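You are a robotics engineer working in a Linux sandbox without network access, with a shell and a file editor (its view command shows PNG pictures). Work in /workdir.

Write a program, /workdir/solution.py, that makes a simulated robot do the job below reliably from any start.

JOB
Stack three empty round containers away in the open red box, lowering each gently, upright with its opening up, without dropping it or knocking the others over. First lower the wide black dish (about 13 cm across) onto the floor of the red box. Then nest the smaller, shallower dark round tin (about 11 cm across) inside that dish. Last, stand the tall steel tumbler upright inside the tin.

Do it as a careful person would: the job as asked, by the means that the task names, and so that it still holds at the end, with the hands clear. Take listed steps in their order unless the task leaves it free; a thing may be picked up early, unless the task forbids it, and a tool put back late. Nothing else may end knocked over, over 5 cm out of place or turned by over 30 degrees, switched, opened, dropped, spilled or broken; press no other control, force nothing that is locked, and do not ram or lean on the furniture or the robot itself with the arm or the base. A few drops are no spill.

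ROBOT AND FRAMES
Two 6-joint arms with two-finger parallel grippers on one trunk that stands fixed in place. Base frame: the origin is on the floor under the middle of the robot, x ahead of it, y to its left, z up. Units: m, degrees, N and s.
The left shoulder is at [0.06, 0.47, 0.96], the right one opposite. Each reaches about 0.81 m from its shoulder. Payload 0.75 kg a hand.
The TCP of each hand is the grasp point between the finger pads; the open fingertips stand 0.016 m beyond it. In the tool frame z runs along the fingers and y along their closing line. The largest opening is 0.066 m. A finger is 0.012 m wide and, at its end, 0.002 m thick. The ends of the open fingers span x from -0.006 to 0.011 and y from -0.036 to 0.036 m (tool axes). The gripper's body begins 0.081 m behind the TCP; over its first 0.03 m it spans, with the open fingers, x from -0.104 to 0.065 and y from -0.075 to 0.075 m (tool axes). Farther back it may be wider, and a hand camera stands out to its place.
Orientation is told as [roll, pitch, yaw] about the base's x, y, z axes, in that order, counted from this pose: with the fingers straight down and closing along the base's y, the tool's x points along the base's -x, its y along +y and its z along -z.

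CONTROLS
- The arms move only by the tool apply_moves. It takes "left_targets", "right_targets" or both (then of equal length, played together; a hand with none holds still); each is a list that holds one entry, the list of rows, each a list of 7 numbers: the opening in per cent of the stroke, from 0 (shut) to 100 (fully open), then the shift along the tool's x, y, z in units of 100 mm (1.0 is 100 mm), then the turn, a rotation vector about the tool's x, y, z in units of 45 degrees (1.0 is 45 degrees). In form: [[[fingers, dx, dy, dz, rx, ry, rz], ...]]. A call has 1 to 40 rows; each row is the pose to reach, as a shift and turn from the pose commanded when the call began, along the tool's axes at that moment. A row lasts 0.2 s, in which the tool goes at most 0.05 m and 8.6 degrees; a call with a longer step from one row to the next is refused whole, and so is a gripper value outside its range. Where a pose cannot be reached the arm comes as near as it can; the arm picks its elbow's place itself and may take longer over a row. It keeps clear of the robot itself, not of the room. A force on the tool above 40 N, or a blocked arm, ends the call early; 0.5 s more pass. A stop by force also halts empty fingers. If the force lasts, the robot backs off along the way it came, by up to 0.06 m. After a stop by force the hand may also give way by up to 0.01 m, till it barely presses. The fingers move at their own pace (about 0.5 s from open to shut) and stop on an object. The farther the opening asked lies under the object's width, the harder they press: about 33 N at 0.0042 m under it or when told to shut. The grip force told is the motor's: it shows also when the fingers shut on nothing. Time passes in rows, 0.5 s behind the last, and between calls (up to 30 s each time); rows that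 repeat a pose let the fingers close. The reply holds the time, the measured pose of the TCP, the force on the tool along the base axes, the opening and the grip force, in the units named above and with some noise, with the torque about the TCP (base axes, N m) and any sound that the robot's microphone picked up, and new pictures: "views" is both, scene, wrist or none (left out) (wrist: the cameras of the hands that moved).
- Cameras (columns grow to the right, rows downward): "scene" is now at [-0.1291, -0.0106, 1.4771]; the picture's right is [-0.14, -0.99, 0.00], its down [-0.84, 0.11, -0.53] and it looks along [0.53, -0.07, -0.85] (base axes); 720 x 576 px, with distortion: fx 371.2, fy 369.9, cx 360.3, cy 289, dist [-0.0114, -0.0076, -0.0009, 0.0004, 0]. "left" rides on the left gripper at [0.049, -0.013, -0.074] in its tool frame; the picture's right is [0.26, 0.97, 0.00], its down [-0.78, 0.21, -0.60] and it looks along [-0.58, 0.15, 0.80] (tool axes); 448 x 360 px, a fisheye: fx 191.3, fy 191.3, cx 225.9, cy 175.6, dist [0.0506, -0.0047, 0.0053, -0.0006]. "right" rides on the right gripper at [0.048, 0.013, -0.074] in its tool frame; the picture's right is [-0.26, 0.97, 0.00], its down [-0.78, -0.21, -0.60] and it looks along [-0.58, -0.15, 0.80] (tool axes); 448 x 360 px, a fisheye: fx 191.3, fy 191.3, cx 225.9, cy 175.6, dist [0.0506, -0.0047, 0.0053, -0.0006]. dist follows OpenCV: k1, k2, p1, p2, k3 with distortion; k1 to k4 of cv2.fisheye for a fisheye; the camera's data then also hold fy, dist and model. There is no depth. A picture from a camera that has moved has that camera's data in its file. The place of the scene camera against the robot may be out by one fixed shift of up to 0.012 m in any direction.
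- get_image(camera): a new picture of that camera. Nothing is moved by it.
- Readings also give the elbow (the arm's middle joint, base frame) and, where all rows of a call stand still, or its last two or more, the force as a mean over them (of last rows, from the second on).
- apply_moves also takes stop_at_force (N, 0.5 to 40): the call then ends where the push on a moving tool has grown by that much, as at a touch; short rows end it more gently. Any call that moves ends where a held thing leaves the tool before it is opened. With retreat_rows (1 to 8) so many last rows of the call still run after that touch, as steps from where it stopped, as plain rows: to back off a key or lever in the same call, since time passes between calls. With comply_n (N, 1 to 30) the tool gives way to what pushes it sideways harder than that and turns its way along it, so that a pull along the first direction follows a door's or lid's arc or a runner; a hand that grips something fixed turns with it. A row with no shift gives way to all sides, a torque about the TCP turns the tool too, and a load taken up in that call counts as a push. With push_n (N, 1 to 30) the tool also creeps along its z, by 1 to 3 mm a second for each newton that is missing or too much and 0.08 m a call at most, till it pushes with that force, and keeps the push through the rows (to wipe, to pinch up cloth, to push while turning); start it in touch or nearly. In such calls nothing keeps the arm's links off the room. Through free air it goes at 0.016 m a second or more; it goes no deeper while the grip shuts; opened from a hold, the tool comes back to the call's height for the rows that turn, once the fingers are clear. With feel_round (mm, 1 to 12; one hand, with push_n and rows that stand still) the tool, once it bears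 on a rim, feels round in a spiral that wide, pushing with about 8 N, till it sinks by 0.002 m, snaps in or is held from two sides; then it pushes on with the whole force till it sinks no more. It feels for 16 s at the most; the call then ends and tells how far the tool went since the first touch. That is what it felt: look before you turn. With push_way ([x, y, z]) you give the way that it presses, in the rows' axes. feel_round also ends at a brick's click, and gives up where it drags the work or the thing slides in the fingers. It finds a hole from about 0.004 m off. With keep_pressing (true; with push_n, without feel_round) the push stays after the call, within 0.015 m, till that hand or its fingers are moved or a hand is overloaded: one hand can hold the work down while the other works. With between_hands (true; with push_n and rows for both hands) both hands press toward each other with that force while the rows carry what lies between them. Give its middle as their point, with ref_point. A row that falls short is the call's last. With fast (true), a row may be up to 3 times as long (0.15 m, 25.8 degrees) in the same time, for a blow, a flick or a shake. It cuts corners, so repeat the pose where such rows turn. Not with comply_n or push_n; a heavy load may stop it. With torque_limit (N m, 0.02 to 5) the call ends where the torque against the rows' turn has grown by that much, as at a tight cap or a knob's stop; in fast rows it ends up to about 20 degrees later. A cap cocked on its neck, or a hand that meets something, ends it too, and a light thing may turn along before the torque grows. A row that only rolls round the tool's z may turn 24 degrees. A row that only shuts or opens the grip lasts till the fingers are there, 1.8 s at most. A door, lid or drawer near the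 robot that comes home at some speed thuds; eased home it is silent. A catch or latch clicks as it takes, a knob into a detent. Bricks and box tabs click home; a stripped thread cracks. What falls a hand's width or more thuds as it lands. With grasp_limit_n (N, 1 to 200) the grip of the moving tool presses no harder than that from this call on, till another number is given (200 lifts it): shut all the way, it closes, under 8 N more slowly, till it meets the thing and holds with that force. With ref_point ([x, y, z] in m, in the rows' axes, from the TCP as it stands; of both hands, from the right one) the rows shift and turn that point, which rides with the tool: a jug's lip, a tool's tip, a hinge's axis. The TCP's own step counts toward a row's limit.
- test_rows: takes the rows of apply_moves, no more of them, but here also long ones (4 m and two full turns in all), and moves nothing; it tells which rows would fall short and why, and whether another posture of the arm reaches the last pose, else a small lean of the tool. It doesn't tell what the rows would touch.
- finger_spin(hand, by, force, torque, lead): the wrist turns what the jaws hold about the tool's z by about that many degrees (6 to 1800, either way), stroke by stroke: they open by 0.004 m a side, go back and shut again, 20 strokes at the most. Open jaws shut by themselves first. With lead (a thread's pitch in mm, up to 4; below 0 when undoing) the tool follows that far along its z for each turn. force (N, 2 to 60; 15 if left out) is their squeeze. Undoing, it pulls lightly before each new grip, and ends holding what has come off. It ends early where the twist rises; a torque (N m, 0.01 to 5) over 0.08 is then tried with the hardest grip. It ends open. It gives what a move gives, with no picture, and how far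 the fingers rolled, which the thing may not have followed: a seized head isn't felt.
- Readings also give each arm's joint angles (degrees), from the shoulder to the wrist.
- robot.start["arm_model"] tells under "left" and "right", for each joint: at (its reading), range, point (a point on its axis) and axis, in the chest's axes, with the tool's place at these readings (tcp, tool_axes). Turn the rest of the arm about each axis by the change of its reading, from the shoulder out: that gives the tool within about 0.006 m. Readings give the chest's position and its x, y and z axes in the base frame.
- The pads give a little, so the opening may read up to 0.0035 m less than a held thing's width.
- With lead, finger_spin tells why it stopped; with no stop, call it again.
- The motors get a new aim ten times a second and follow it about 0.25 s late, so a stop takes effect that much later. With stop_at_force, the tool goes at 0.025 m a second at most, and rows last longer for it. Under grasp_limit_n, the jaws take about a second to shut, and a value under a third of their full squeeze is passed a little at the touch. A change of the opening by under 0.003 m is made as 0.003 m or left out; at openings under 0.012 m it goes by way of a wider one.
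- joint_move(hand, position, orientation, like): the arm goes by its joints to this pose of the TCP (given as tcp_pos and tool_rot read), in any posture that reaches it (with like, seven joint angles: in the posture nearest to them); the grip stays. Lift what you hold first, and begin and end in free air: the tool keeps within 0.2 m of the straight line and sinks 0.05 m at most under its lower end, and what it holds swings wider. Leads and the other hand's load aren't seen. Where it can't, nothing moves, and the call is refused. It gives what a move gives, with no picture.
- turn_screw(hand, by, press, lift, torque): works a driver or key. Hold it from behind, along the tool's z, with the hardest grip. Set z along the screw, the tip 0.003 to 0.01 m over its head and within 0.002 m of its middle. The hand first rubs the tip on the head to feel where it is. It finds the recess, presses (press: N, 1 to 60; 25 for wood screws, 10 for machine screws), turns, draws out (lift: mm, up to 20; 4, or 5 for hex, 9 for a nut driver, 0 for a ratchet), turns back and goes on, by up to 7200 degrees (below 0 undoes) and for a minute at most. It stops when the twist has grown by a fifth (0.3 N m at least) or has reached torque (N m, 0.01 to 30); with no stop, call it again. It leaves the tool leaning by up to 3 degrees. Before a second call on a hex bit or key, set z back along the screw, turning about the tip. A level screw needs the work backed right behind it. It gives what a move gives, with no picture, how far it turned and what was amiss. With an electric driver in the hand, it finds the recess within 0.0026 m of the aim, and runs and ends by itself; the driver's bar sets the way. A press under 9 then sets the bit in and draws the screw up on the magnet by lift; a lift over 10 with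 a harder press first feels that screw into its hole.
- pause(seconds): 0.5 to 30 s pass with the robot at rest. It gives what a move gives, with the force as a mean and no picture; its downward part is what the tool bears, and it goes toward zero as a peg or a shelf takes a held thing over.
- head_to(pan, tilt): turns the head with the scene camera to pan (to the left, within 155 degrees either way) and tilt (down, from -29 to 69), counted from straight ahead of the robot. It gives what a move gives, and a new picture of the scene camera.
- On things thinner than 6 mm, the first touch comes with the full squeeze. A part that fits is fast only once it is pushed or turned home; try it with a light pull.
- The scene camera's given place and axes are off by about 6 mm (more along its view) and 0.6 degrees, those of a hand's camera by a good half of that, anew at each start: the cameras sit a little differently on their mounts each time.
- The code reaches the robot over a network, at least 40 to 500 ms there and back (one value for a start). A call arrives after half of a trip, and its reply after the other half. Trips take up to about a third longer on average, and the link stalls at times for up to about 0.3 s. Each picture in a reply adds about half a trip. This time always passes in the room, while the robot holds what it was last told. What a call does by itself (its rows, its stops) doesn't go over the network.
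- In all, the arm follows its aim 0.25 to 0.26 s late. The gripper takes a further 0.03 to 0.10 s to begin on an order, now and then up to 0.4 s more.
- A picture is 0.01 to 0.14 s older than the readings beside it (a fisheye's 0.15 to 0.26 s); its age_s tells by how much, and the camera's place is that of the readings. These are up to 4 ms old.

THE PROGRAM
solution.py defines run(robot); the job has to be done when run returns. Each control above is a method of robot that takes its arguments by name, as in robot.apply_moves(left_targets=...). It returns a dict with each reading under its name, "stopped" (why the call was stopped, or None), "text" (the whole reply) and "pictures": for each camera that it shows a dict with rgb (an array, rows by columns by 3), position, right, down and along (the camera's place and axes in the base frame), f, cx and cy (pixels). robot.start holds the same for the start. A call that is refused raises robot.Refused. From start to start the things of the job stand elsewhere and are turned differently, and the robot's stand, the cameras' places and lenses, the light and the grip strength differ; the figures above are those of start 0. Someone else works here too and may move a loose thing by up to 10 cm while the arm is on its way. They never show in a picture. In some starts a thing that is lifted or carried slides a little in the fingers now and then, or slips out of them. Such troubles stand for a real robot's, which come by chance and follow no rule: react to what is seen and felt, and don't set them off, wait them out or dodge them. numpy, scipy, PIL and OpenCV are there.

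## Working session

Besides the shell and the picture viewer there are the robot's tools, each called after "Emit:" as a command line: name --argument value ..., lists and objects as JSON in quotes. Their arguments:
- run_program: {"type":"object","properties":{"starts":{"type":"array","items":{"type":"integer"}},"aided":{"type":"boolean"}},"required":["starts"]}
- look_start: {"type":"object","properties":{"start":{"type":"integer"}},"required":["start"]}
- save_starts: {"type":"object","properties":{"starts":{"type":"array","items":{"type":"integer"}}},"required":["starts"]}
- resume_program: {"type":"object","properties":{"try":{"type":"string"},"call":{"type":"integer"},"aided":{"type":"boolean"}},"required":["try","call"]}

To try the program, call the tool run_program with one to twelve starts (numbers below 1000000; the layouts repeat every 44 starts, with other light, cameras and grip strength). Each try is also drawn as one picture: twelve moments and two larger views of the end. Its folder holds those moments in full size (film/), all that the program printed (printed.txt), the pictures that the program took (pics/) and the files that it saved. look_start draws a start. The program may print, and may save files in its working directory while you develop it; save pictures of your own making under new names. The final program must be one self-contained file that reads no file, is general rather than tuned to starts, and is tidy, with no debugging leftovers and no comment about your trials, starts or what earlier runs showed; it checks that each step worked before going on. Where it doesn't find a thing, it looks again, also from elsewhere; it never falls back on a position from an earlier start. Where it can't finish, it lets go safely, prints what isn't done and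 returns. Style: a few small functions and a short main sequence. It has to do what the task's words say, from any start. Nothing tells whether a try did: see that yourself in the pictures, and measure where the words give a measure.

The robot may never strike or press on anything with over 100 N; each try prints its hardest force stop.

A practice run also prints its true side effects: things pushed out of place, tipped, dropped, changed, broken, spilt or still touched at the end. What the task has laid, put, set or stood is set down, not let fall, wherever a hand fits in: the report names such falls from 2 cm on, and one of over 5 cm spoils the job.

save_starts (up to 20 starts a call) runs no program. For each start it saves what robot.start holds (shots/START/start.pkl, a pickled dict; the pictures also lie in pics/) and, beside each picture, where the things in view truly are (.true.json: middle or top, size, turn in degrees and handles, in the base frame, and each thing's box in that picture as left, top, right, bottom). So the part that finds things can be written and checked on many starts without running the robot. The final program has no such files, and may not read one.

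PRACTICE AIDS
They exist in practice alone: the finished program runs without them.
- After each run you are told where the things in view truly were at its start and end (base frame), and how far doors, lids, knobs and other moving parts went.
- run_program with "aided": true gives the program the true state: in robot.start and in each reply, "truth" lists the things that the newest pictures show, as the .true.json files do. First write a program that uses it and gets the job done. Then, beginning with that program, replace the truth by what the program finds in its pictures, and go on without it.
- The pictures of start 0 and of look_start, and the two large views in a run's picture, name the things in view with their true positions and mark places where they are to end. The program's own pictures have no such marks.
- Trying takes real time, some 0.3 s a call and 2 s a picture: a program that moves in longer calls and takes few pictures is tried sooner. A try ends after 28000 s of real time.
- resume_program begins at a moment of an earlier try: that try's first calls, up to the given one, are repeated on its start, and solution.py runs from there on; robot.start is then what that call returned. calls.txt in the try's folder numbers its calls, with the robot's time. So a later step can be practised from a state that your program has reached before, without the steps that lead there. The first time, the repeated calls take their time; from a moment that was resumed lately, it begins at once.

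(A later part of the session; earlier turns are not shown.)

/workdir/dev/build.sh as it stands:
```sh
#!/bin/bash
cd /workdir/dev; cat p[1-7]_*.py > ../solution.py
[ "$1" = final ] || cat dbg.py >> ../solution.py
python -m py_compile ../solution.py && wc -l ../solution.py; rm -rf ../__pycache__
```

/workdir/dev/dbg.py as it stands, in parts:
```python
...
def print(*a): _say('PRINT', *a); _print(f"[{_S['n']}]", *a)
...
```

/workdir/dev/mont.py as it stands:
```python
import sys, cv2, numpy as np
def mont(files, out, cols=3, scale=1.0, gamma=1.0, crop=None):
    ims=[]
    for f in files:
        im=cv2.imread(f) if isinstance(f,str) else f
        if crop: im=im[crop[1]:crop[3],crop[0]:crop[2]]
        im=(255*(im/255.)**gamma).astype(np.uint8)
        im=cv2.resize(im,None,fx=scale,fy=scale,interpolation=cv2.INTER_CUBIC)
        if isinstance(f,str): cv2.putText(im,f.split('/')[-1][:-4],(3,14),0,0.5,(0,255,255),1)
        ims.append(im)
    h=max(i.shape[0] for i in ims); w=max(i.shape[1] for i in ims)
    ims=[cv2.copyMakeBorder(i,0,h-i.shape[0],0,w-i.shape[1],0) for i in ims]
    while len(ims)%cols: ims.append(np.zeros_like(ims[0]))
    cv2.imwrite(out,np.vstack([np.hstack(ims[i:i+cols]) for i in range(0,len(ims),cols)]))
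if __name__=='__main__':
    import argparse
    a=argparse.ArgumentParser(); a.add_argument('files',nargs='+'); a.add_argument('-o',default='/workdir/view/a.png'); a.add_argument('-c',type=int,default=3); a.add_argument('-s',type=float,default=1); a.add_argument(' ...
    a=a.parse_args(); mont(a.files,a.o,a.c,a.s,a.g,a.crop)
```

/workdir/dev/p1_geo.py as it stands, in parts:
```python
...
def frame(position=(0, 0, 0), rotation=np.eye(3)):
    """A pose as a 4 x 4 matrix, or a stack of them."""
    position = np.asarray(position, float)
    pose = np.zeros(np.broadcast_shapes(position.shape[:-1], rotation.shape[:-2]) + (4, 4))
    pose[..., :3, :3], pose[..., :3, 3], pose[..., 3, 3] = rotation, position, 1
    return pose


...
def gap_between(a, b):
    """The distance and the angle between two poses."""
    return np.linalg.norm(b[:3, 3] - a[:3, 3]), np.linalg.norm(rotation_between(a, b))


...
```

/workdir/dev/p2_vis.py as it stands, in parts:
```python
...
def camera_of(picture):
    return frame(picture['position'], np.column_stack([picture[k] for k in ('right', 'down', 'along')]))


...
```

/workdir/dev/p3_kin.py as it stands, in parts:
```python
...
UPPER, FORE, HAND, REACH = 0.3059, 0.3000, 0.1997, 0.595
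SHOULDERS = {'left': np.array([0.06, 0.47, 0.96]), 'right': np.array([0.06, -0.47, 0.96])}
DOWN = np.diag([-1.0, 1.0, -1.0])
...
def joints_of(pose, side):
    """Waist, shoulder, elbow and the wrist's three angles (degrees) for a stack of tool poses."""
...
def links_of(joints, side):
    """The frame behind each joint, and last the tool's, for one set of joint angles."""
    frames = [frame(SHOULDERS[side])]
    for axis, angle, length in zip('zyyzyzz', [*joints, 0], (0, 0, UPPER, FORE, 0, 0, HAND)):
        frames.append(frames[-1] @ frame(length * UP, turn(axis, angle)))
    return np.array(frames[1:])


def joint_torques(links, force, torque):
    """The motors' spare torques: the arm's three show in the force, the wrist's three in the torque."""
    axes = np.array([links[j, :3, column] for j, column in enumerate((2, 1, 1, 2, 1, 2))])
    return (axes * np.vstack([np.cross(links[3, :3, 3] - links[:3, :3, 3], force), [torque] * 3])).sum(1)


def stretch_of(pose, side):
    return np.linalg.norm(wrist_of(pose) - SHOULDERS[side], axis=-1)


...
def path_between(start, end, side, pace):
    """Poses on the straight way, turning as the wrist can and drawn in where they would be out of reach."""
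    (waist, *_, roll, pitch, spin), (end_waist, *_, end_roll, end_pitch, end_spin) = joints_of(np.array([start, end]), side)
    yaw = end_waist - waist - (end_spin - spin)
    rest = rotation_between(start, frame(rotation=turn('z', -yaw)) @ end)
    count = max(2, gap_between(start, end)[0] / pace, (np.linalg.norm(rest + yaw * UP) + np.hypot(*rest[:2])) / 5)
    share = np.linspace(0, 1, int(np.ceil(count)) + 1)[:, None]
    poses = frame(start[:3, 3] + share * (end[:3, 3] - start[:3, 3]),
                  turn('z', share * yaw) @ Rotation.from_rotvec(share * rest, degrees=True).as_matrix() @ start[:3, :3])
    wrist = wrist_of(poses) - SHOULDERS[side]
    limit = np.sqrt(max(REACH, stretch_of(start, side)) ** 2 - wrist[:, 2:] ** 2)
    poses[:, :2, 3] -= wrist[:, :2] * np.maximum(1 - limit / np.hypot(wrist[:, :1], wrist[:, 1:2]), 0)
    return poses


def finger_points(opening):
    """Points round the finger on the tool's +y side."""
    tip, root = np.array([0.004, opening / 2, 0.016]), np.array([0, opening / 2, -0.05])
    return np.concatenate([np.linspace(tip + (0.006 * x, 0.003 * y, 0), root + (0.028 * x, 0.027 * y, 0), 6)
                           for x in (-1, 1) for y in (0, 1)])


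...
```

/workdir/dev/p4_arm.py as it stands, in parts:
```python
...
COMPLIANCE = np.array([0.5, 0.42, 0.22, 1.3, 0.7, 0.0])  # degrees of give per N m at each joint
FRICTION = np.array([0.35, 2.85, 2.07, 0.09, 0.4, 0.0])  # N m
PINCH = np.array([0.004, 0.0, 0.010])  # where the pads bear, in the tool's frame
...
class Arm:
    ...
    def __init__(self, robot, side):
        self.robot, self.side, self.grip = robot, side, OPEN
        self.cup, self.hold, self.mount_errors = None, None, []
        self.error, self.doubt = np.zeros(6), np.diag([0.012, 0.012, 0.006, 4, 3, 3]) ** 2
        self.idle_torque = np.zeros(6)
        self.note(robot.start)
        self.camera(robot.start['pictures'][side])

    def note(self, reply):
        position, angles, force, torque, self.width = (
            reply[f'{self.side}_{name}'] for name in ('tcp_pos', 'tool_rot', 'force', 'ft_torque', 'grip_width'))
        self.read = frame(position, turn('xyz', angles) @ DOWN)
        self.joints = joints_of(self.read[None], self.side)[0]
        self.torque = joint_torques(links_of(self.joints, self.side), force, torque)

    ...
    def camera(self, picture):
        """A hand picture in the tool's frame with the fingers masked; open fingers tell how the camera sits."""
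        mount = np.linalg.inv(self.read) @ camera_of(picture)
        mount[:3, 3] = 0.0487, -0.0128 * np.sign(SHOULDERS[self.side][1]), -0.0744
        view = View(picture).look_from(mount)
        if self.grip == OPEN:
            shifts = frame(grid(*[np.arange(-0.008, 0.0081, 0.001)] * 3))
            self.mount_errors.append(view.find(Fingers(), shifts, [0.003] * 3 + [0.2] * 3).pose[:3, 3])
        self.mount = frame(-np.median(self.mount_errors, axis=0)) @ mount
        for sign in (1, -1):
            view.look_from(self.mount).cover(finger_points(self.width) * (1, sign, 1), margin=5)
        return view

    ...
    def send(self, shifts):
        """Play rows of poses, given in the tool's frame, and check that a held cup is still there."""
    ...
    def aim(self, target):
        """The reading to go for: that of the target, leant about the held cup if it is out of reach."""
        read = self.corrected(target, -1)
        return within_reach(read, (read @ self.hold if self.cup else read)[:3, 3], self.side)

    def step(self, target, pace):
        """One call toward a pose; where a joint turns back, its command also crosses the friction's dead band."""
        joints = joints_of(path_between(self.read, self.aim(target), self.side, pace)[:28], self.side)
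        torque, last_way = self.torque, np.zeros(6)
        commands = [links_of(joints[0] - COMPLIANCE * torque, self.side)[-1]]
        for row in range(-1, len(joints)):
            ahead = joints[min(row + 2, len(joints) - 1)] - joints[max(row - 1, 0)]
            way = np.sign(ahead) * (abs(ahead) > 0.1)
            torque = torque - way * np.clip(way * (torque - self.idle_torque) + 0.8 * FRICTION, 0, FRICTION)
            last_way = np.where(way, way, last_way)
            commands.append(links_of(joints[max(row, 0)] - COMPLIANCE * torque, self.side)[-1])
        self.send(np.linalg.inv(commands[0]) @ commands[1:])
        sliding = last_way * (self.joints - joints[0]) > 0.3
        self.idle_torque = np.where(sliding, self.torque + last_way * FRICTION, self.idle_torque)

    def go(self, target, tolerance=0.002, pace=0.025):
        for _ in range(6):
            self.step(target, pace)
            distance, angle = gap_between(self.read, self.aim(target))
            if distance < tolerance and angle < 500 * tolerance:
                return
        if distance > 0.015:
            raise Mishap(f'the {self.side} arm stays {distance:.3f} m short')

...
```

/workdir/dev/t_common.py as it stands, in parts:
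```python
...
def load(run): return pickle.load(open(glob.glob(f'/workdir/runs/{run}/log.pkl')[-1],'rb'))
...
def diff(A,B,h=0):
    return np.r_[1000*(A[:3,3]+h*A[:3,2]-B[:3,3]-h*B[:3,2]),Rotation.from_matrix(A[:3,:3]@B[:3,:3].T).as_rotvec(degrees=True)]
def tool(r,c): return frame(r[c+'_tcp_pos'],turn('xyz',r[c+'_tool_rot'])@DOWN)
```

Emit:
run_program --starts '[3]' --aided true

```text
start 3: the program ran to its end; ended at 292 s after 145 calls; force stops 10, the hardest at 40 N; side effects: socket tin is still touched; picture: runs/011_start3/film.png
truly, at the start (base frame, m): black parts dish middle [0.46, -0.235, 0.773], turned 81.0 degrees; scrap box middle [0.43, -0.01, 0.812], turned 90.0 degrees; round tin middle [0.431, 0.148, 0.766], turned 179.0 degrees; steel tumbler middle [0.419, 0.35, 0.807], turned 146.0 degrees
truly, at the end (base frame, m): black parts dish middle [0.46, -0.009, 0.777], turned 84.0 degrees; scrap box middle [0.43, -0.01, 0.813], turned 90.0 degrees; round tin middle [0.335, 0.589, 1.059], turned -126.0 degrees; steel tumbler middle [0.419, 0.35, 0.807], turned 146.0 degrees
truly, parts that move: tester dial turns from 0 (shut) to 110 (open) degrees: 0 at the start, 0 to 0 on the way, 0 at the end; cooler motor shaft turns from 0 (shut) to 360 (open) degrees: -0 at the start, -0 to -0 on the way, -0 at the end
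[92] Trying again: the left arm was stopped: stopped in row 4 (left hand): the force on the tool passed its limit at 40 N (the readings are from after the stop); the commanded pose is now the measured one.
[102] Trying again: the left arm was stopped: stopped in row 4 (left hand): the force on the tool passed its limit at 40 N (the readings are from after the stop); the commanded pose is now the measured one.
[104] Trying again: the left arm was stopped: stopped in row 3 (left hand): the force on the tool passed its limit at 40 N (the readings are from after the stop); the commanded pose is now the measured one.
[106] Trying again: the left arm was stopped: stopped in row 4 (left hand): the force on the tool passed its limit at 40 N (the readings are from after the stop); the commanded pose is now the measured one.
[113] Trying again: the left arm was stopped: stopped in row 4 (left hand): the force on the tool passed its limit at 40 N (the readings are from after the stop); the commanded pose is now the measured one.
[127] Trying again: the left arm was stopped: stopped in row 4 (left hand): the force on the tool passed its limit at 40 N (the readings are from after the stop); the commanded pose is now the measured one.
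[129] Trying again: the left arm was stopped: stopped in row 3 (left hand): the force on the tool passed its limit at 40 N (the readings are from after the stop); the commanded pose is now the measured one.
[136] Trying again: the left arm was stopped: stopped in row 4 (left hand): the force on the tool passed its limit at 40 N (the readings are from after the stop); the commanded pose is now the measured one.
[137] Trying again: the left arm was stopped: stopped in row 4 (left hand): the force on the tool passed its limit at 40 N (the readings are from after the stop); the commanded pose is now the measured one.
[143] Trying again: the left arm was stopped: stopped in row 4 (left hand): the force on the tool passed its limit at 40 N (the readings are from after the stop); the commanded pose is now the measured one.
[145] Not stacked: tin, tumbler.
```

```bash
cd /workdir/runs/011_start3; head -85 trace.txt | cut -c1-250
```

```text
[1]  go l [ 280.0  578.1 1080.0] calls 1 off [-2.0  0.2 -5.5 -0.8  0.5  0.0] lean 0.00
[2]  go r [ 280.0 -578.1 1080.0] calls 1 off [-0.8  0.2 -8.4  1.8  0.9  0.1] lean 0.00
[3] SURVEY red box [425.6  -8.4] off [-4.4  1.6] dish [ 455.7 -233.1] off [-4.3  1.9] tin [426.3 150.8] off [-4.7  2.8] tumbler [417.4 355.2] off [-1.6  5.2] yaw 0.07 edge 0.30
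[5]  go l [417.4 355.2 960.0] calls 1 off [ 0.8  1.9 -4.3  0.4  0.7 -0.4] lean 0.00
[7]   sight l tumbler 0.79 135 seen [ 6.0 -5.2  7.8 -0.3 -0.8 -0.0] err [-4.7  4.6 -7.4  0.0  0.9 -0.0]
[8]  go l [ 280.0  578.1 1080.0] calls 1 off [-3.6 -2.6  1.0 -0.7 -0.6  0.9] lean 0.00
[11]  go r [425.6  -8.4 960.0] calls 2 off [ 0.2  0.6 -0.4 -0.4 -0.0 -0.4] lean 8.00
[13] front 0.07 true 0.00
[14]   sight r red box 0.89 77 seen [10.6  4.9  0.1 -1.4 -2.7 -1.8] err [-6.9 -6.5 -0.1  2.8  0.7  1.7]
[15]  go r [ 280.0 -578.1 1080.0] calls 1 off [-4.7 -1.2  0.5  1.3 -1.2 -0.7] lean 0.00
[15] PICK right dish [ 391.9 -246.1  796.6] tooltilt 12.07 stretch 367.44 cl -95.99 q [ 34.0  32.0 107.0  -1.0  29.0 116.0] cpu 1.58
[17]  go r [ 391.9 -246.1  939.6] calls 2 off [ 1.4  0.2  2.4  0.2 -0.7 -0.0] lean 0.00
[18]  grip 45 w 30.00 moved [0.3 0.0 1.1]
[20]   sight r dish 0.97 141 seen [-1.3 -0.2  3.5  1.3 -1.5 -0.0] err [-4.5 -5.5 -2.8  2.7  1.3  1.7]
[22]  go r [ 391.9 -246.1  841.6] calls 2 off [ 0.7  0.1  1.2  0.2 -0.2 -0.2] lean 0.00
[23]   sight r dish 0.93 117 seen [-3.6  2.8  0.9  1.1 -2.2 -0.0] err [ 0.0 -8.3 -2.1  4.0  2.1  1.5]
[25]  go r [ 391.9 -246.1  829.6] calls 2 off [-1.0  0.3 -1.5 -0.3  0.1 -0.0] lean 0.00
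[27]  lower to 0.00 got 0.21 calls 2 off [ 0.6 -0.2] w 30.00
[28]  grip 0 w 3.60 moved [-0.2  0.6 -0.8]
[29]  go r [ 392.3 -245.7  821.1] calls 1 off [-0.5 -1.5  0.1 -0.1  0.2 -0.5] lean 0.00
[30]   hold 0.86 change [ 0.1  1.6  5.4 -1.3  0.5  0.0] held true-est (box axes) [-2.8 -3.7  3.9] tilt true 1 est 1.03 w 3.60
[31]  go r [ 391.8 -247.2  950.0] calls 1 off [-1.1 -0.7 -0.5  0.2 -0.1 -0.2] lean 0.00
[32]   hold 0.77 change [-0.5  0.0  0.2  0.2  1.2  0.6] held true-est (box axes) [-5.1  2.2  3.7] tilt true 2 est 1.86 w 3.60
[32] PLACE BOX [32.0  0.0  4.0] right dish [397.5 -23.8 807.7] tooltilt 5.95 stretch 541.00 cl 5.58 q [ 53.0  59.0  54.0  -1.0  62.0 131.0] dip 5.00
[34]  go r [397.5 -23.8 960.9] calls 2 off [ 0.0  0.9 -2.4 -0.1  0.1 -0.1] lean 0.00
[36]   hold 0.79 change [-0.3 -0.2 -0.2  0.2  0.3  0.2] held true-est (box axes) [-3.7  1.5  4.4] tilt true 8 est 5.38 w 3.60
[36]   sight r red box 0.91 35 seen [-4.2  3.0 -7.1 -2.8 -2.1  1.0] err [  1.4 -10.3  -0.8   5.4   1.6   0.7] held true-est (box axes) [-4.7  3.7  3.7] tilt true 8 est 6.26 w 3.60
[41]  go r [397.4 -23.3 959.8] calls 5 off [-0.7  1.2 -1.2  0.1  0.0 -0.1] lean 0.00
[44]  lower to 115.00 got 115.36 calls 3 off [-0.1 -1.2] w 3.60
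[45]   hold 0.79 change [-0.2 -0.1 -0.7  0.1 -0.1  0.1] held true-est (box axes) [-4.6  3.3  3.3] tilt true 7 est 5.23 w 3.60
[45]   sight r red box 0.92 29 seen [-3.2 -1.9 -8.5  0.1  0.7 -0.7] err [ 3.4 -8.4  4.5  5.0  1.7  1.2] held true-est (box axes) [-6.6  1.1 -2.2] tilt true 7 est 5.05 w 3.60
[47]  go r [397.4 -23.2 927.9] calls 2 off [-0.4 -0.1  0.2  0.0 -0.1 -0.0] lean 0.00
[52]  lower to 60.00 got 59.55 calls 5 off [ 0.6 -0.2] w 3.60
[53]   hold 0.75 change [ 0.7  0.4  1.1  0.0 -1.5 -0.8] held true-est (box axes) [-6.6 -0.6 -0.6] tilt true 7 est 5.11 w 3.60
[53]   sight r red box 0.65 24 seen [-2.5 -1.9  2.1  1.2 -0.4  2.4] err [ 3.0 -8.0  2.4  4.5  2.3  0.5] held true-est (box axes) [-6.4  0.1  1.6] tilt true 7 est 5.47 w 3.60
[56]  go r [397.3 -25.0 864.0] calls 3 off [-0.1  0.4 -0.2 -0.0 -0.3  0.4] lean 0.00
[64]  lower to -4.00 got 4.80 calls 8 off [2.0 1.3] w 3.60
[65]  grip 20 w 13.70 moved [ 0.1 -0.5  0.0]
[66]  go r [399.4 -24.2 916.3] calls 1 off [-1.5  2.7  3.1  1.1  0.2  0.0] lean 0.00
[67]  grip 100 w 66.10 moved [0.4 0.7 5.9]
[68]   sight r red box 0.88 76 seen [ 5.7 -1.1  2.2  0.1  2.9 -1.1] err [-2.9 -7.5 -0.1  3.2  1.3  1.4]
[68] CHECK dish 0.95 top in box [28.2  1.5  6.7] tilt 2.05 true [30.0  1.0  4.0] 0
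[69]  go r [ 280.0 -578.1 1080.0] calls 1 off [ 0.0 -1.2 -5.8  1.3 -0.1  0.0] lean 0.00
[70] SURVEY red box [422.1  -8.5] off [-7.9  1.5] tin [426.3 151.1] off [-4.7  3.1] tumbler [417.6 355.4] off [-1.4  5.4] dish [450.3  -7.0] off [-9.7  2.0] yaw 0.03 edge 0.30
[70] PICK left tin [378.8 172.8 781.1] tooltilt 15.03 stretch 427.46 cl -112.11 q [-36.0  43.0  91.0 -21.0  45.0  98.0] cpu 0.17
[72]  go l [378.8 172.8 935.7] calls 2 off [ 0.0  0.3  0.7  0.2 -0.2 -0.1] lean 0.00
[73]  grip 45 w 30.00 moved [ 0.3 -1.9  0.9]
[75]   sight l tin 0.94 156 seen [  5.6   4.2 -14.4  -3.4  -3.0   0.0] err [-7.8  1.0  6.3 -0.3  1.6 -1.1]
[77]  go l [378.8 172.8 826.1] calls 2 off [-0.7 -1.1 -0.2  0.1 -0.3 -0.4] lean 0.00
[78]   sight l tin 0.67 97 seen [-4.7 -6.0  0.9 -0.9 -0.7  0.0] err [-2.9  6.6  6.1 -1.9  1.8  0.2]
[79]  go l [378.8 172.8 814.1] calls 1 off [ 1.0 -0.4  0.2 -0.2  0.0  0.1] lean 0.00
[82]  lower to 0.00 got -1.35 calls 3 off [-0.5  2.1] w 30.00
[83]  grip 0 w 3.40 moved [ 0.1  0.5 -0.3]
[84]  go l [378.5 175.4 804.5] calls 1 off [-0.3  0.2 -0.3 -0.1 -0.1 -0.1] lean 0.00
[85]   hold 0.62 change [-4.3  1.4 -1.2 -4.3 -0.2  1.2] held true-est (box axes) [-2.6  0.1 -0.0] tilt true 1 est 4.12 w 3.40
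[86]  go l [378.2 175.6 929.9] calls 1 off [-1.2  1.7 -0.7 -0.1 -0.1 -0.2] lean 0.00
[87]   hold 0.82 change [ 0.4 -0.8 -1.1  2.8  2.6  0.4] held true-est (box axes) [-4.2 -0.4 -1.2] tilt true 1 est 3.05 w 3.40
[87] PLACE BOX [28.2  1.5  7.5] left tin [410.6 -35.8 786.9] tooltilt 18.20 stretch 557.37 cl 7.36 q [-53.0  65.0  47.0  -7.0  51.0   4.0] dip 5.00
[88]  go l [410.6 -35.8 935.6] calls 1 off [ 1.8  0.5 -2.4  0.3  0.2 -0.0] lean 0.00
[90]   hold 0.73 change [-0.2  0.4 -1.2 -0.3 -2.4 -0.2] held true-est (box axes) [-1.8  1.2 -4.3] tilt true 7 est 5.14 w 3.40
[90]   sight l red box 0.93 27 seen [ 5.3  0.3  5.4  0.2  0.9 -1.0] err [-7.2  6.5  1.3 -1.8  1.4  0.8] held true-est (box axes) [2.7 0.9 0.3] tilt true 7 est 5.19 w 3.40
[92] !! stopped stopped in row 4 (left hand): the force on the tool passed its limit at 40 N (the readings are from after the stop); the commanded pose is now the measured one
[92] PRINT Trying again: the left arm was stopped: stopped in row 4 (left hand): the force on the tool passed its limit at 40 N (the readings are from after the stop); the commanded pose is now the measured one.
[93]  go l [411.3 -37.3 934.9] calls 1 off [-0.4  0.2  4.4 -0.1 -0.0 -0.3] lean 0.25
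[94]  go l [ 280.0  578.1 1080.0] calls 1 off [-4.5 -0.0 -8.8 -2.1 -0.1  0.2] lean 0.00
[95] SURVEY red box [422.1  -8.6] off [-7.9  1.4] tumbler [416.6 354.3] off [-2.4  4.3] dish [450.3  -7.0] off [-9.7  2.0] yaw 0.05 edge 0.30
[95] PLACE BOX [28.2  1.5  7.5] left tin [410.5 -36.5 785.8] tooltilt 16.06 stretch 570.29 cl 5.85 q [-53.0  67.0  42.0  -8.0  56.0   4.0] dip 5.00
[98]  go l [410.5 -36.5 934.6] calls 3 off [-0.5  0.8 -2.9  0.4  0.6  0.0] lean 0.00
[100]   hold 0.80 change [-0.4 -0.0 -0.3  0.2 -0.6  0.0] held true-est (box axes) [2.4 0.9 1.2] tilt true 7 est 5.49 w 3.40
[100]   sight l red box 0.95 29 seen [ 1.3 -0.9  0.7  0.6  0.2 -0.2] err [-8.5  7.4  0.9 -1.9  1.1  1.0] held true-est (box axes) [3.7 0.0 1.7] tilt true 7 est 5.59 w 3.40
[102] !! stopped stopped in row 4 (left hand): the force on the tool passed its limit at 40 N (the readings are from after the stop); the commanded pose is now the measured one
[102] PRINT Trying again: the left arm was stopped: stopped in row 4 (left hand): the force on the tool passed its limit at 40 N (the readings are from after the stop); the commanded pose is now the measured one.
[104] !! stopped stopped in row 3 (left hand): the force on the tool passed its limit at 40 N (the readings are from after the stop); the commanded pose is now the measured one
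[104] PRINT Trying again: the left arm was stopped: stopped in row 3 (left hand): the force on the tool passed its limit at 40 N (the readings are from after the stop); the commanded pose is now the measured one.
[105]  go l [407.5 -33.6 933.6] calls 1 off [-0.5  0.2  0.2  0.0  0.0  0.0] lean 0.25
[106] !! stopped stopped in row 4 (left hand): the force on the tool passed its limit at 40 N (the readings are from after the stop); the commanded pose is now the measured one
[106] PRINT Trying again: the left arm was stopped: stopped in row 4 (left hand): the force on the tool passed its limit at 40 N (the readings are from after the stop); the commanded pose is now the measured one.
[107]  go l [ 280.0  578.1 1080.0] calls 1 off [-1.8  0.8 -6.2 -1.3 -0.5  0.4] lean 0.00
[108] SURVEY red box [422.2  -8.5] off [-7.8  1.5] tumbler [417.4 355.2] off [-1.6  5.2] dish [450.4  -7.0] off [-9.6  2.0] yaw 0.05 edge 0.30
[108] PLACE BOX [28.2  1.5  7.5] left tin [408.2 -33.0 785.3] tooltilt 15.45 stretch 572.61 cl 5.60 q [-53.0  67.0  42.0  -9.0  57.0  10.0] dip 5.00
[110]  go l [408.2 -33.0 933.9] calls 2 off [ 1.2 -0.5  0.9  0.0 -0.3  0.1] lean 0.25
[112]   hold 0.80 change [ 0.8  0.4  1.8 -1.1  2.1 -0.2] held true-est (box axes) [ 3.5 -0.4  3.4] tilt true 7 est 4.13 w 3.40
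[112]   sight l red box 0.94 32 seen [ 1.3 -0.6  0.7  0.6  0.9 -1.1] err [-9.8  8.1  0.3 -1.6  0.4  1.8] held true-est (box axes) [ 4.9 -1.7  3.6] tilt true 7 est 3.52 w 3.40
[113] !! stopped stopped in row 4 (left hand): the force on the tool passed its limit at 40 N (the readings are from after the stop); the commanded pose is now the measured one
[113] PRINT Trying again: the left arm was stopped: stopped in row 4 (left hand): the force on the tool passed its limit at 40 N (the readings are from after the stop); the commanded pose is now the measured one.
```

View /workdir/runs/011_start3/film.png

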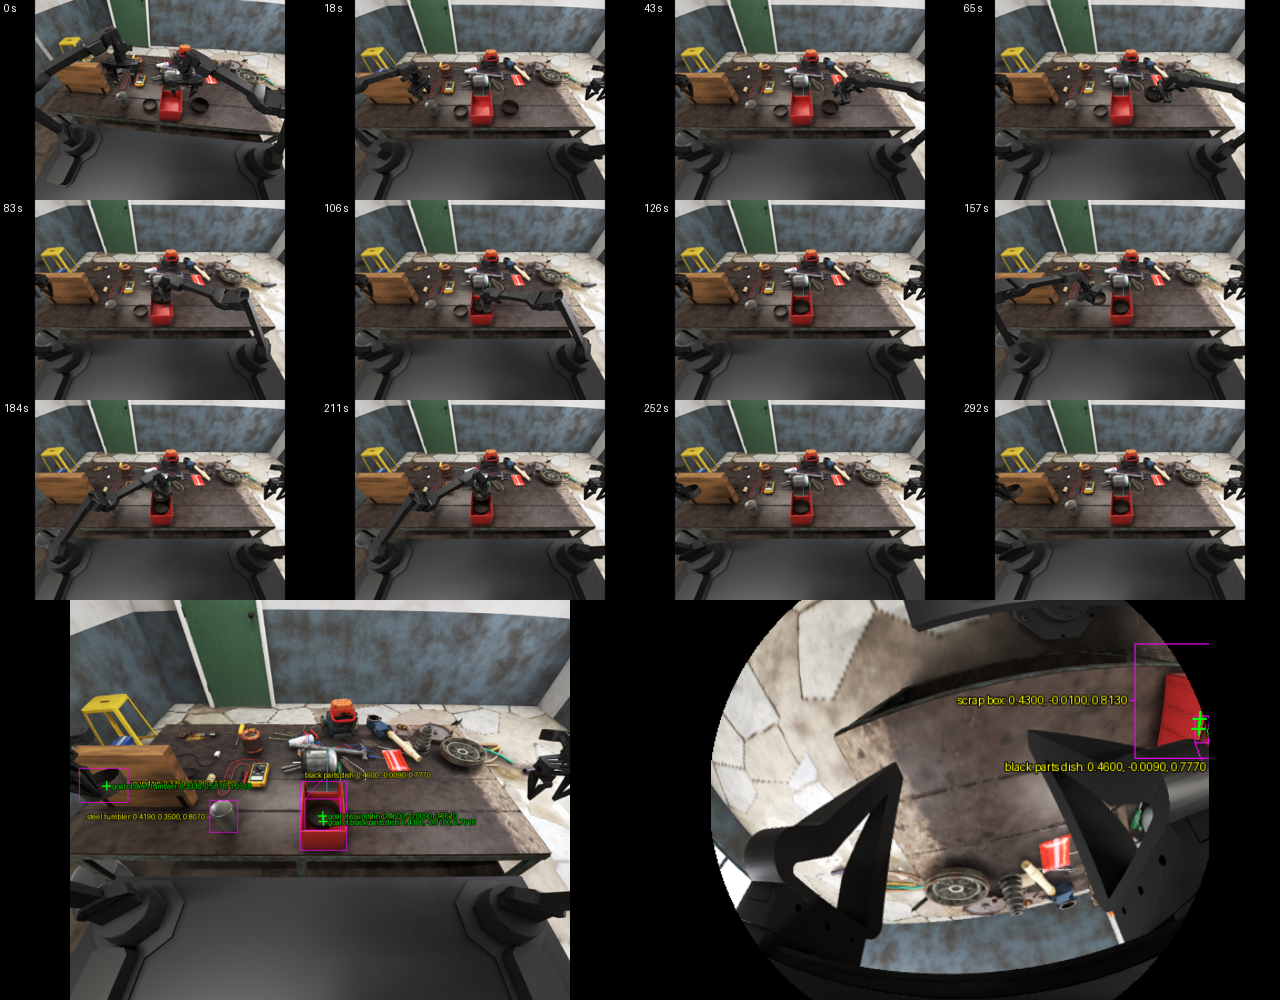

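```bash
cd /workdir/dev; cat > t18.py <<'EOF'
from t_common import *
np.set_printoptions(precision=2)
L=load(sys.argv[1]); a,b=int(sys.argv[2]),int(sys.argv[3])
for t,r in L:
    if t=='apply_moves' and a<=r['n']<=b:
        h=list(r['kw'])[0][:-8]; T=tool(r,h); q=joints_of(T[None],h)[0]; rows=np.array(r['kw'][h+'_targets'][0])
        print(r['n'],h[0],len(rows),'F',r[h+'_force'],'d %.3f'%stretch_of(T,h),'tau',joint_torques(links_of(q,h),r[h+'_force'],r[h+'_ft_torque'])[:5],'q',q[:3],'last',rows[-1,1:4]*100,r['stopped'] and 'STOP')
EOF
python t18.py 011_start3 86 145 | head -32; python t18.py 011_start3 8 12; python t18.py 011_start3 33 48
```

```text
86 l 15 F [-0.9, -0.1, -9.6] d 0.449 tau [-0.26  3.93  2.74 -0.08 -0.33] q [-37.37  27.82  84.33] last [ -28.41    5.99 -122.92] None
88 l 18 F [-19.6, 26.7, -5.8] d 0.581 tau [-0.1  -1.92  1.95 -0.07 -0.3 ] q [-54.02  57.97  33.25] last [-159.51  131.85   60.7 ] None
91 l 4 F [-21.4, 28.3, -6.5] d 0.594 tau [-0.29 -1.95  1.22 -0.   -0.31] q [-53.74  62.91  23.18] last [-2.66  4.07  0.6 ] None
92 l 4 F [2.9, -4.4, 1.2] d 0.592 tau [-0.16  0.11 -0.3  -0.03  0.01] q [-53.59  62.96  24.76] last [ -4.15  -2.54 -17.16] STOP
93 l 4 F [-18.9, 24.9, -7.6] d 0.595 tau [-0.24 -0.95  1.34 -0.02 -0.36] q [-53.58  62.88  21.42] last [ -4.2  -1.2 -14.9] None
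94 l 28 F [-8.0, -7.3, -9.7] d 0.399 tau [-0.3  -0.71  2.93 -0.12 -0.3 ] q [36.39 -7.22 97.52] last [ 517.28  228.58 -312.64] None
96 l 28 F [-10.0, 13.5, -1.1] d 0.592 tau [ 0.03 -1.95  0.08 -0.11  0.33] q [-53.31  63.02  24.16] last [-521.33 -227.38  309.9 ] None
97 l 4 F [-1.9, 3.1, -9.7] d 0.594 tau [ 0.17  4.97  2.83  0.04 -0.3 ] q [-53.81  62.91  23.14] last [-13.29  -7.11 -33.61] None
98 l 4 F [-3.5, 4.9, -9.3] d 0.594 tau [ 0.06  4.34  2.65  0.03 -0.32] q [-53.51  62.88  22.77] last [ 2.71  4.33 -1.02] None
101 l 4 F [-21.2, 29.2, -6.0] d 0.596 tau [ 0.05 -1.76  1.14 -0.15 -0.33] q [-53.89  65.54  20.96] last [ 6.85 -0.34 25.55] None
102 l 4 F [7.8, -11.3, 4.5] d 0.593 tau [-0.22 -0.62 -1.2  -0.14  0.4 ] q [-53.76  64.34  23.55] last [-10.35   2.3  -36.71] STOP
103 l 5 F [-1.3, 1.8, -9.7] d 0.595 tau [ 0.01  5.22  2.85 -0.06 -0.34] q [-53.82  63.88  21.88] last [-10.08  -2.9  -41.6 ] None
104 l 4 F [0.3, -0.2, -0.6] d 0.594 tau [ 0.07  0.4   0.19 -0.07 -0.04] q [-53.81  63.19  22.82] last [-2.01 -0.63 -4.47] STOP
105 l 4 F [12.8, -16.5, -2.7] d 0.595 tau [0.34 5.   1.35 0.01 0.18] q [-53.84  62.83  22.23] last [ -8.52  -1.83 -27.67] None
106 l 28 F [-20.3, 27.6, -8.1] d 0.593 tau [ 0.03 -1.26  1.53 -0.02 -0.32] q [-53.58  61.64  23.42] last [ 514.08  230.46 -305.38] STOP
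107 l 28 F [-7.3, -7.2, -9.8] d 0.402 tau [-0.43 -0.54  2.92 -0.1  -0.3 ] q [35.42 -7.32 96.87] last [ 515.1   229.2  -307.42] None
109 l 28 F [-19.1, 25.9, -5.1] d 0.592 tau [ 0.01 -2.2   0.99 -0.11 -0.24] q [-53.56  62.35  24.47] last [-520.19 -235.3   296.84] None
110 l 4 F [-21.1, 29.2, -6.4] d 0.596 tau [ 0.32 -2.32  0.88  0.09 -0.33] q [-53.25  63.31  21.22] last [-6.32  4.6  -6.74] None
113 l 4 F [-10.2, 15.0, -4.9] d 0.594 tau [ 0.54 -0.09  1.07 -0.12 -0.15] q [-52.83  63.19  22.66] last [ -4.1   -0.83 -18.38] STOP
114 l 4 F [19.7, -24.6, 2.8] d 0.596 tau [ 0.49  3.64  0.08 -0.14  0.34] q [-52.88  63.34  21.08] last [ -5.25  -1.56 -19.67] None
115 l 28 F [-8.1, -7.8, -9.8] d 0.408 tau [-0.45 -0.7   2.95 -0.11 -0.32] q [35.46 -5.   95.24] last [ 530.    174.23 -311.91] None
117 l 28 F [-21.6, 28.6, -5.8] d 0.593 tau [-0.16 -2.11  1.2  -0.11 -0.29] q [-53.4   63.48  23.65] last [-537.07 -171.34  318.56] None
118 l 4 F [16.9, -24.7, -0.4] d 0.593 tau [-0.8   5.2   0.83  0.09  0.12] q [-52.94  62.22  23.26] last [-16.26   1.72 -38.86] None
121 l 4 F [-20.9, 26.0, -7.0] d 0.593 tau [-0.56 -1.54  1.33 -0.11 -0.33] q [-52.89  62.16  23.45] last [11.09  1.56 21.81] None
122 l 4 F [4.9, -6.8, 3.8] d 0.596 tau [-0.11 -0.77 -0.88  0.07  0.3 ] q [-52.91  63.33  20.92] last [-3.15 -0.42 -0.36] None
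123 l 6 F [5.8, -8.2, 5.5] d 0.594 tau [-0.18 -1.62 -1.47 -0.11  0.37] q [-52.89  63.8   22.78] last [ 6.62  1.51 18.45] None
124 l 6 F [6.4, -7.9, 6.0] d 0.595 tau [ 0.19 -2.02 -1.65  0.05  0.38] q [-52.88  65.36  21.79] last [-0.23  0.42 10.44] None
125 l 5 F [2.3, -3.2, 2.8] d 0.592 tau [-0.06 -1.13 -0.85  0.07  0.05] q [-52.91  65.78  24.49] last [ 9.5   0.18 12.9 ] None
127 l 4 F [-10.2, 12.1, -2.7] d 0.590 tau [-0.57 -0.36  0.92  0.06 -0.28] q [-53.44  65.07  26.32] last [ -8.16  -3.91 -17.75] STOP
128 l 7 F [-2.0, 1.5, -9.8] d 0.595 tau [-0.41  5.24  2.87 -0.01 -0.34] q [-53.27  63.95  21.51] last [-14.44  -4.87 -58.86] None
129 l 28 F [-20.4, 27.2, -7.3] d 0.593 tau [ 0.01 -1.46  1.41 -0.04 -0.32] q [-53.09  62.24  23.4 ] last [ 515.1  219.1 -311.8] STOP
130 l 28 F [-8.2, -7.2, -9.7] d 0.404 tau [-0.27 -0.82  2.86 -0.13 -0.3 ] q [35.83 -7.42 96.47] last [ 516.87  218.14 -316.41] None
8 l 17 F [2.0, -0.3, -8.2] d 0.406 tau [-0.27  2.51  2.5   0.08 -0.35] q [ 25.3  -11.22  95.87] last [-163.01  202.8  -138.07] None
10 r 26 F [-20.3, -25.2, -7.8] d 0.594 tau [ 0.16 -1.53  1.21  0.1  -0.33] q [51.65 60.84 22.56] last [-143.87  569.21  133.99] None
11 r 4 F [-2.6, -3.8, -8.9] d 0.596 tau [-0.18  4.1   2.42 -0.14 -0.35] q [51.74 60.52 20.47] last [  5.74   1.04 -36.74] None
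33 r 11 F [-16.9, -24.2, -8.4] d 0.576 tau [ 0.09 -1.19  2.28 -0.08 -0.24] q [55.39 52.42 36.02] last [222.38  25.11  27.07] None
34 r 4 F [18.3, 27.4, 4.3] d 0.575 tau [ 0.31  4.19 -1.01 -0.05  0.48] q [55.26 51.81 36.54] last [ -3.36   4.81 -22.19] None
37 r 4 F [-16.8, -26.0, -9.7] d 0.577 tau [-0.4  -0.92  2.55  0.14 -0.33] q [55.76 52.11 35.68] last [ 1.84 -3.36 16.6 ] None
38 r 4 F [0.7, 0.3, 1.1] d 0.578 tau [-0.22 -0.47 -0.32  0.18  0.11] q [56.07 52.58 35.07] last [3.03 0.01 1.88] None
39 r 4 F [19.9, 28.8, 3.5] d 0.576 tau [-0.29  4.98 -0.73 -0.06  0.36] q [56.22 52.19 36.08] last [ -3.39  -1.92 -19.28] None
40 r 4 F [-17.3, -24.9, -8.4] d 0.577 tau [ 0.2  -1.53  2.12 -0.06  0.13] q [55.92 52.22 35.28] last [ 1.28  4.44 16.63] None
41 r 4 F [-0.8, -1.7, 0.6] d 0.577 tau [-0.15 -0.69 -0.2   0.14 -0.28] q [56.2  52.47 35.66] last [ 0.41 -7.43  6.82] None
42 r 6 F [17.9, 27.6, 3.2] d 0.572 tau [ 0.27  4.21 -1.14 -0.02  0.5 ] q [56.17 52.51 38.51] last [ 1.1   3.96 -6.14] None
43 r 6 F [17.9, 27.1, 1.5] d 0.565 tau [ 0.12  4.58 -1.16  0.15  0.48] q [56.18 52.08 42.1 ] last [-3.2  -3.1  14.56] None
44 r 4 F [-13.5, -19.0, -5.2] d 0.565 tau [ 0.32 -0.92  2.16  0.18 -0.35] q [56.07 52.47 42.54] last [-1.75 -4.89 25.62] None
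46 r 4 F [14.9, 23.7, -0.4] d 0.563 tau [ 0.46  4.72 -0.64 -0.04  0.36] q [56.08 52.05 43.14] last [  0.83   1.99 -21.17] None
47 r 4 F [17.9, 27.0, 1.6] d 0.561 tau [ 0.12  4.33 -1.45 -0.07  0.5 ] q [56.07 51.55 44.17] last [-1.16 -1.68  0.7 ] None
48 r 6 F [3.4, 5.6, 5.4] d 0.558 tau [ 0.17 -1.94 -1.87  0.16  0.48] q [55.91 52.03 45.71] last [-2.11 -7.48 35.38] None
```

```bash
cd /workdir/dev; cat > t19.py <<'EOF'
from t_common import *
np.set_printoptions(precision=2)
def tau(r,h,lam):
    q=np.array(r[h+'_joint angles'])[[0,1,3,4,5,6]]; K=links_of(q,h)
    ax=np.array([K[j,:3,c] for j,c in enumerate((2,1,1))]); J=np.cross(ax,K[3,:3,3]-K[:3,:3,3])  # rows: joint
    F=np.array(r[h+'_force']); return np.linalg.solve(J.T,(J.T@J+lam**2*np.eye(3))@F),q
L=load('011_start3')
for lam in (0,.04,.05,.06):
    print(lam,*[tau(r,list(r['kw'])[0][:-8],lam)[0][1:] for t,r in L if t=='apply_moves' and r['n'] in (86,88,91,101,110,117,97,103,122,124,114,118, 33,34,39,42,48)])
for s in range(100,111):
    out=[]
    for h in SHOULDERS:
        T=np.array([tau(r,h,.05)[0] for t,r in load(f'008_start{s}') if h+'_force' in r]); out+=[np.r_[T.min(0)[1:],T.max(0)[1:]]]
    print(s,*out)
EOF
python t19.py
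```

```text
0 [-2.83  2.27] [ 5.8 -1. ] [ 6.64 -0.74] [ 5.78 -1.15] [-1.44 -1.87] [3.37 2.76] [5.08 1.68] [5.64 2.16] [5.52 2.93] [5.47 2.  ] [5.4  2.92] [5.79 2.23] [-3.18 -1.06] [5.18 1.9 ] [-1.85 -0.11] [-2.59 -1.21] [-3.76 -1.84]
0.04 [-3.04  2.67] [ 6.03 -1.41] [ 6.89 -1.17] [ 6.   -1.54] [-1.4  -1.96] [3.38 2.79] [5.16 1.57] [5.73 2.03] [5.53 2.97] [5.57 1.84] [5.4  2.97] [5.89 2.08] [-3.25 -0.95] [5.27 1.76] [-1.94  0.06] [-2.61 -1.19] [-3.78 -1.83]
0.05 [-3.16  2.9 ] [ 6.16 -1.64] [ 7.03 -1.42] [ 6.13 -1.76] [-1.38 -2.01] [3.39 2.81] [5.2  1.52] [5.78 1.96] [5.53 2.99] [5.63 1.75] [5.4 3. ] [5.94 2.  ] [-3.29 -0.88] [5.32 1.69] [-1.99  0.15] [-2.62 -1.18] [-3.79 -1.83]
0.06 [-3.31  3.17] [ 6.33 -1.92] [ 7.2  -1.72] [ 6.28 -2.03] [-1.35 -2.07] [3.4  2.84] [5.25 1.45] [5.84 1.87] [5.54 3.02] [5.71 1.64] [5.4  3.04] [6.01 1.9 ] [-3.34 -0.8 ] [5.39 1.6 ] [-2.05  0.26] [-2.64 -1.17] [-3.81 -1.82]
100 [-2.72 -2.64  4.05  3.02] [-4.32 -2.41  5.13  2.79]
101 [-2.6  -2.17  3.57  2.84] [-3.57 -2.17  4.48  2.77]
102 [-2.71 -2.05  4.15  2.31] [-4.15 -2.3   4.79  2.89]
103 [-2.29 -2.07  3.46  2.71] [-3.65 -2.    4.78  2.33]
104 [-1.46 -2.53  4.47  3.01] [-4.22 -2.42  5.39  2.74]
105 [-2.1  -2.04  3.97  2.69] [-2.04 -2.57  2.66  3.21]
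106 [-3.24 -2.47  4.5   2.69] [-3.59 -2.32  4.71  2.99]
107 [-2.96 -1.88  3.99  2.9 ] [-3.18 -2.26  4.31  2.79]
108 [-1.86 -2.33  3.25  2.89] [-2.28 -2.46  3.13  2.95]
109 [-3.65 -1.95  4.52  2.65] [-3.75 -2.34  4.91  2.77]
110 [-2.27 -2.42  3.96  2.76] [-1.92 -2.51  2.81  2.75]
```

```bash
cd /workdir/dev; sed -i "s/q=np.array(r\[h+'_joint angles'\])\[\[0,1,3,4,5,6\]\]/q=joints_of(tool(r,h)[None],h)[0]/" t19.py; python t19.py; python - <<'EOF'
from t_common import *
print([ (t,r.get('right_force'),r.get('left_force')) for t,r in load('008_start104')][:12])
EOF
```

```text
0 [-1.19  2.28] [ 4.19 -1.01] [ 4.98 -0.73] [ 4.21 -1.14] [-1.94 -1.87] [3.93 2.74] [-1.92  1.95] [-1.95  1.22] [4.97 2.83] [-1.76  1.14] [5.22 2.85] [-2.32  0.88] [3.64 0.08] [-2.11  1.2 ] [5.2  0.83] [-0.77 -0.88] [-2.02 -1.65]
0.04 [-1.46  2.8 ] [ 4.48 -1.55] [ 5.3  -1.32] [ 4.49 -1.65] [-1.9  -1.98] [3.95 2.77] [-2.23  2.57] [-2.43  2.16] [4.91 2.99] [-2.3   2.19] [5.18 2.98] [-2.84  1.93] [ 4.1  -0.81] [-2.58  2.13] [5.59 0.08] [-0.64 -1.15] [-1.87 -1.96]
0.05 [-1.6  3.1] [ 4.65 -1.86] [ 5.47 -1.64] [ 4.64 -1.94] [-1.87 -2.03] [3.96 2.79] [-2.41  2.92] [-2.7  2.7] [4.88 3.08] [-2.59  2.79] [5.15 3.06] [-3.14  2.51] [ 4.36 -1.32] [-2.84  2.65] [ 5.81 -0.34] [-0.57 -1.3 ] [-1.79 -2.14]
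0.06 [-1.79  3.46] [ 4.85 -2.23] [ 5.69 -2.04] [ 4.83 -2.3 ] [-1.85 -2.11] [3.97 2.81] [-2.63  3.34] [-3.02  3.34] [4.84 3.19] [-2.96  3.52] [5.13 3.15] [-3.5   3.23] [ 4.68 -1.93] [-3.17  3.29] [ 6.08 -0.86] [-0.48 -1.48] [-1.69 -2.36]
100 [-3.07 -2.7   4.62  3.16] [-3.02 -2.44  4.48  2.79]
101 [-2.69 -2.51  4.1   2.83] [-2.74 -2.19  4.56  2.76]
102 [-2.74 -2.05  4.84  2.4 ] [-2.64 -2.43  4.03  2.89]
103 [-2.45 -2.2   3.99  2.69] [-2.56 -2.01  4.33  2.43]
104 [-3.68 -2.54  4.43  3.15] [-3.1  -2.42  4.46  2.73]
105 [-2.51 -2.34  4.45  2.72] [-2.19 -2.57  3.29  3.21]
106 [-3.37 -2.46  4.72  2.98] [-2.55 -2.34  3.91  3.  ]
107 [-2.55 -2.28  4.22  2.9 ] [-2.44 -2.28  4.73  2.84]
108 [-2.16 -2.35  3.64  2.9 ] [-2.01 -2.47  3.71  2.97]
109 [-2.67 -2.58  4.37  3.02] [-2.79 -2.35  3.91  2.76]
110 [-2.44 -2.41  4.37  2.83] [-2.15 -2.51  3.42  2.76]
[('start', [-0.4, -0.1, -0.3], [-0.3, 0.0, -0.4]), ('jm', [4.4, 3.7, 4.1], [11.2, 4.6, 8.4]), ('jm', [12.1, -4.7, 5.3], [10.4, 3.7, 7.1]), ('survey', [12.8, -4.6, 4.3], [10.5, 4.0, 6.2]), ('jm', [-17.9, -1.6, -1.9], [7.5, 3.0, 6.1]), ('high black parts dish', [2.5, -1.0, 6.6], [8.0, 2.7, 4.6]), ('low black parts dish', [4.4, -0.6, 6.5], [6.6, 3.4, 3.6]), ('to', [-0.4, 1.3, -9.6], [6.8, 2.7, 2.5]), ('to', [-0.7, 0.5, -9.7], [6.4, 2.7, 3.4]), ('to', [18.8, 0.3, -3.1], [6.3, 1.8, 3.1]), ('to', [17.4, -0.4, -4.7], [6.1, 1.9, 3.0]), ('to', [-17.4, -0.4, -0.6], [5.3, 1.9, 1.2])]
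```

```bash
cd /workdir/dev
python - <<'EOF'
s=open('p3_kin.py').read()
a=s.index('def joint_torques'); b=s.index('def stretch_of')
s=s[:a]+'''def joint_torques(links, force, torque):
    """The motors' spare torques: the arm's three show, damped, in the force, the wrist's three in the torque."""
    axes = np.array([links[j, :3, column] for j, column in enumerate((2, 1, 1, 2, 1, 2))])
    levers = np.cross(axes[:3], links[3, :3, 3] - links[:3, :3, 3])
    return np.r_[levers @ force + 0.05 ** 2 * np.linalg.pinv(levers.T) @ force, axes[3:] @ torque]


'''+s[b:]
s=s.replace('''def finger_points(''','''def staggered(joints, side, pace):
    """A path of joint angles on which shoulder and elbow take turns where they would turn against each other
    with the arm nearly straight: their friction would add up to a force reading that stops the arm."""
    steps = np.diff(joints, axis=0)
    opposed = np.flatnonzero((steps[:, 1] * steps[:, 2] < 0) & (np.minimum(joints[1:, 2], joints[:-1, 2]) < STRAIGHT))
    if len(opposed) == 0:
        return joints
    first, last = joints[opposed[0]], joints[opposed[-1] + 1]
    corner = (first + last) / 2
    lift = abs(first - last)[1:3] / 2
    corner[1:5] += -lift[0], -lift[1], 0, lift.sum()
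    legs = []
    for a, b in ((first, corner), (corner, last)):
        distance, angle = gap_between(links_of(a, side)[-1], links_of(b, side)[-1])
        legs.append(np.linspace(a, b, int(max(distance / pace, angle / 5)) + 2)[1:])
    return np.vstack([joints[:opposed[0] + 1], *legs, joints[opposed[-1] + 2:]])


def finger_points(''')
s=s.replace("SHOULDERS = {","STRAIGHT = 58  # degrees of the elbow's bend under which the arm counts as nearly straight\nSHOULDERS = {",1)
s=s.replace("count = max(2, gap_between","count = max(1, gap_between")
open('p3_kin.py','w').write(s)
s=open('p4_arm.py').read()
a=s.index('    def step(self'); b=s.index('    def go(self')
s=s[:a]+'''    def step(self, target, pace):
        """One call toward a pose; before a joint turns back, its command crosses the friction's dead band."""
        joints = staggered(joints_of(path_between(self.read, self.aim(target), self.side, pace), self.side), self.side, pace)[:30]
        torque, last_way = self.torque, np.zeros(6)
        commands = [joints[0] - COMPLIANCE * torque]
        for before, after in zip(joints, joints[1:]):
            way = np.sign((after - before).round(6)) * (np.ptp(joints, axis=0) > 0.1)
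            last_way, share = np.where(way, way, last_way), np.where(way, 0.8, 0.3)
            if min(before[2], after[2]) < STRAIGHT:
                way[1:3] = np.sign(way[1:3].sum())
            slack = way * np.clip(way * (torque - self.idle_torque) + share * FRICTION, 0, 2.2 * FRICTION)
            torque = torque - slack
            if abs(COMPLIANCE * slack).max() > 0.2:
                commands.append(before - COMPLIANCE * torque)
            commands.append(after - COMPLIANCE * torque)
        start, *poses = [links_of(command, self.side)[-1] for command in commands[:41]]
        self.send(np.linalg.inv(start) @ poses)
        sliding = (way == last_way) & (share > 0.5) & (last_way * (self.joints - joints[max(0, len(joints) - 5)]) > 0.3)
        self.idle_torque = np.where(sliding, self.torque + last_way * FRICTION, self.idle_torque)

'''+s[b:]
s=s.replace("FRICTION = np.array([0.35, 2.85, 2.07, 0.09, 0.4, 0.0])","FRICTION = np.array([0.35, 3.1, 2.4, 0.09, 0.4, 0.0])")
s=s.replace("self.idle_torque = np.zeros(6)","self.idle_torque = np.array([0, 0.8, 0.25, 0, 0, 0])")
s=s.replace('''        self.note(robot.start)
''','''        self.note(robot.start)
        self.told_mount = np.linalg.inv(self.read) @ camera_of(robot.start['pictures'][side])
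''')
s=s.replace('''        mount = np.linalg.inv(self.read) @ camera_of(picture)
        mount[:3, 3] = 0.0487, -0.0128 * np.sign(SHOULDERS[self.side][1]), -0.0744
''','''        self.read = camera_of(picture) @ np.linalg.inv(self.told_mount)
        mount = frame((0.0487, -0.0128 * np.sign(SHOULDERS[self.side][1]), -0.0744), self.told_mount[:3, :3])
''')
open('p4_arm.py','w').write(s)
EOF
OMP_NUM_THREADS=1 python mock.py; ./build.sh
```

```text
The dish, the tin and the tumbler are stacked in the box.
275
975 ../solution.py
```

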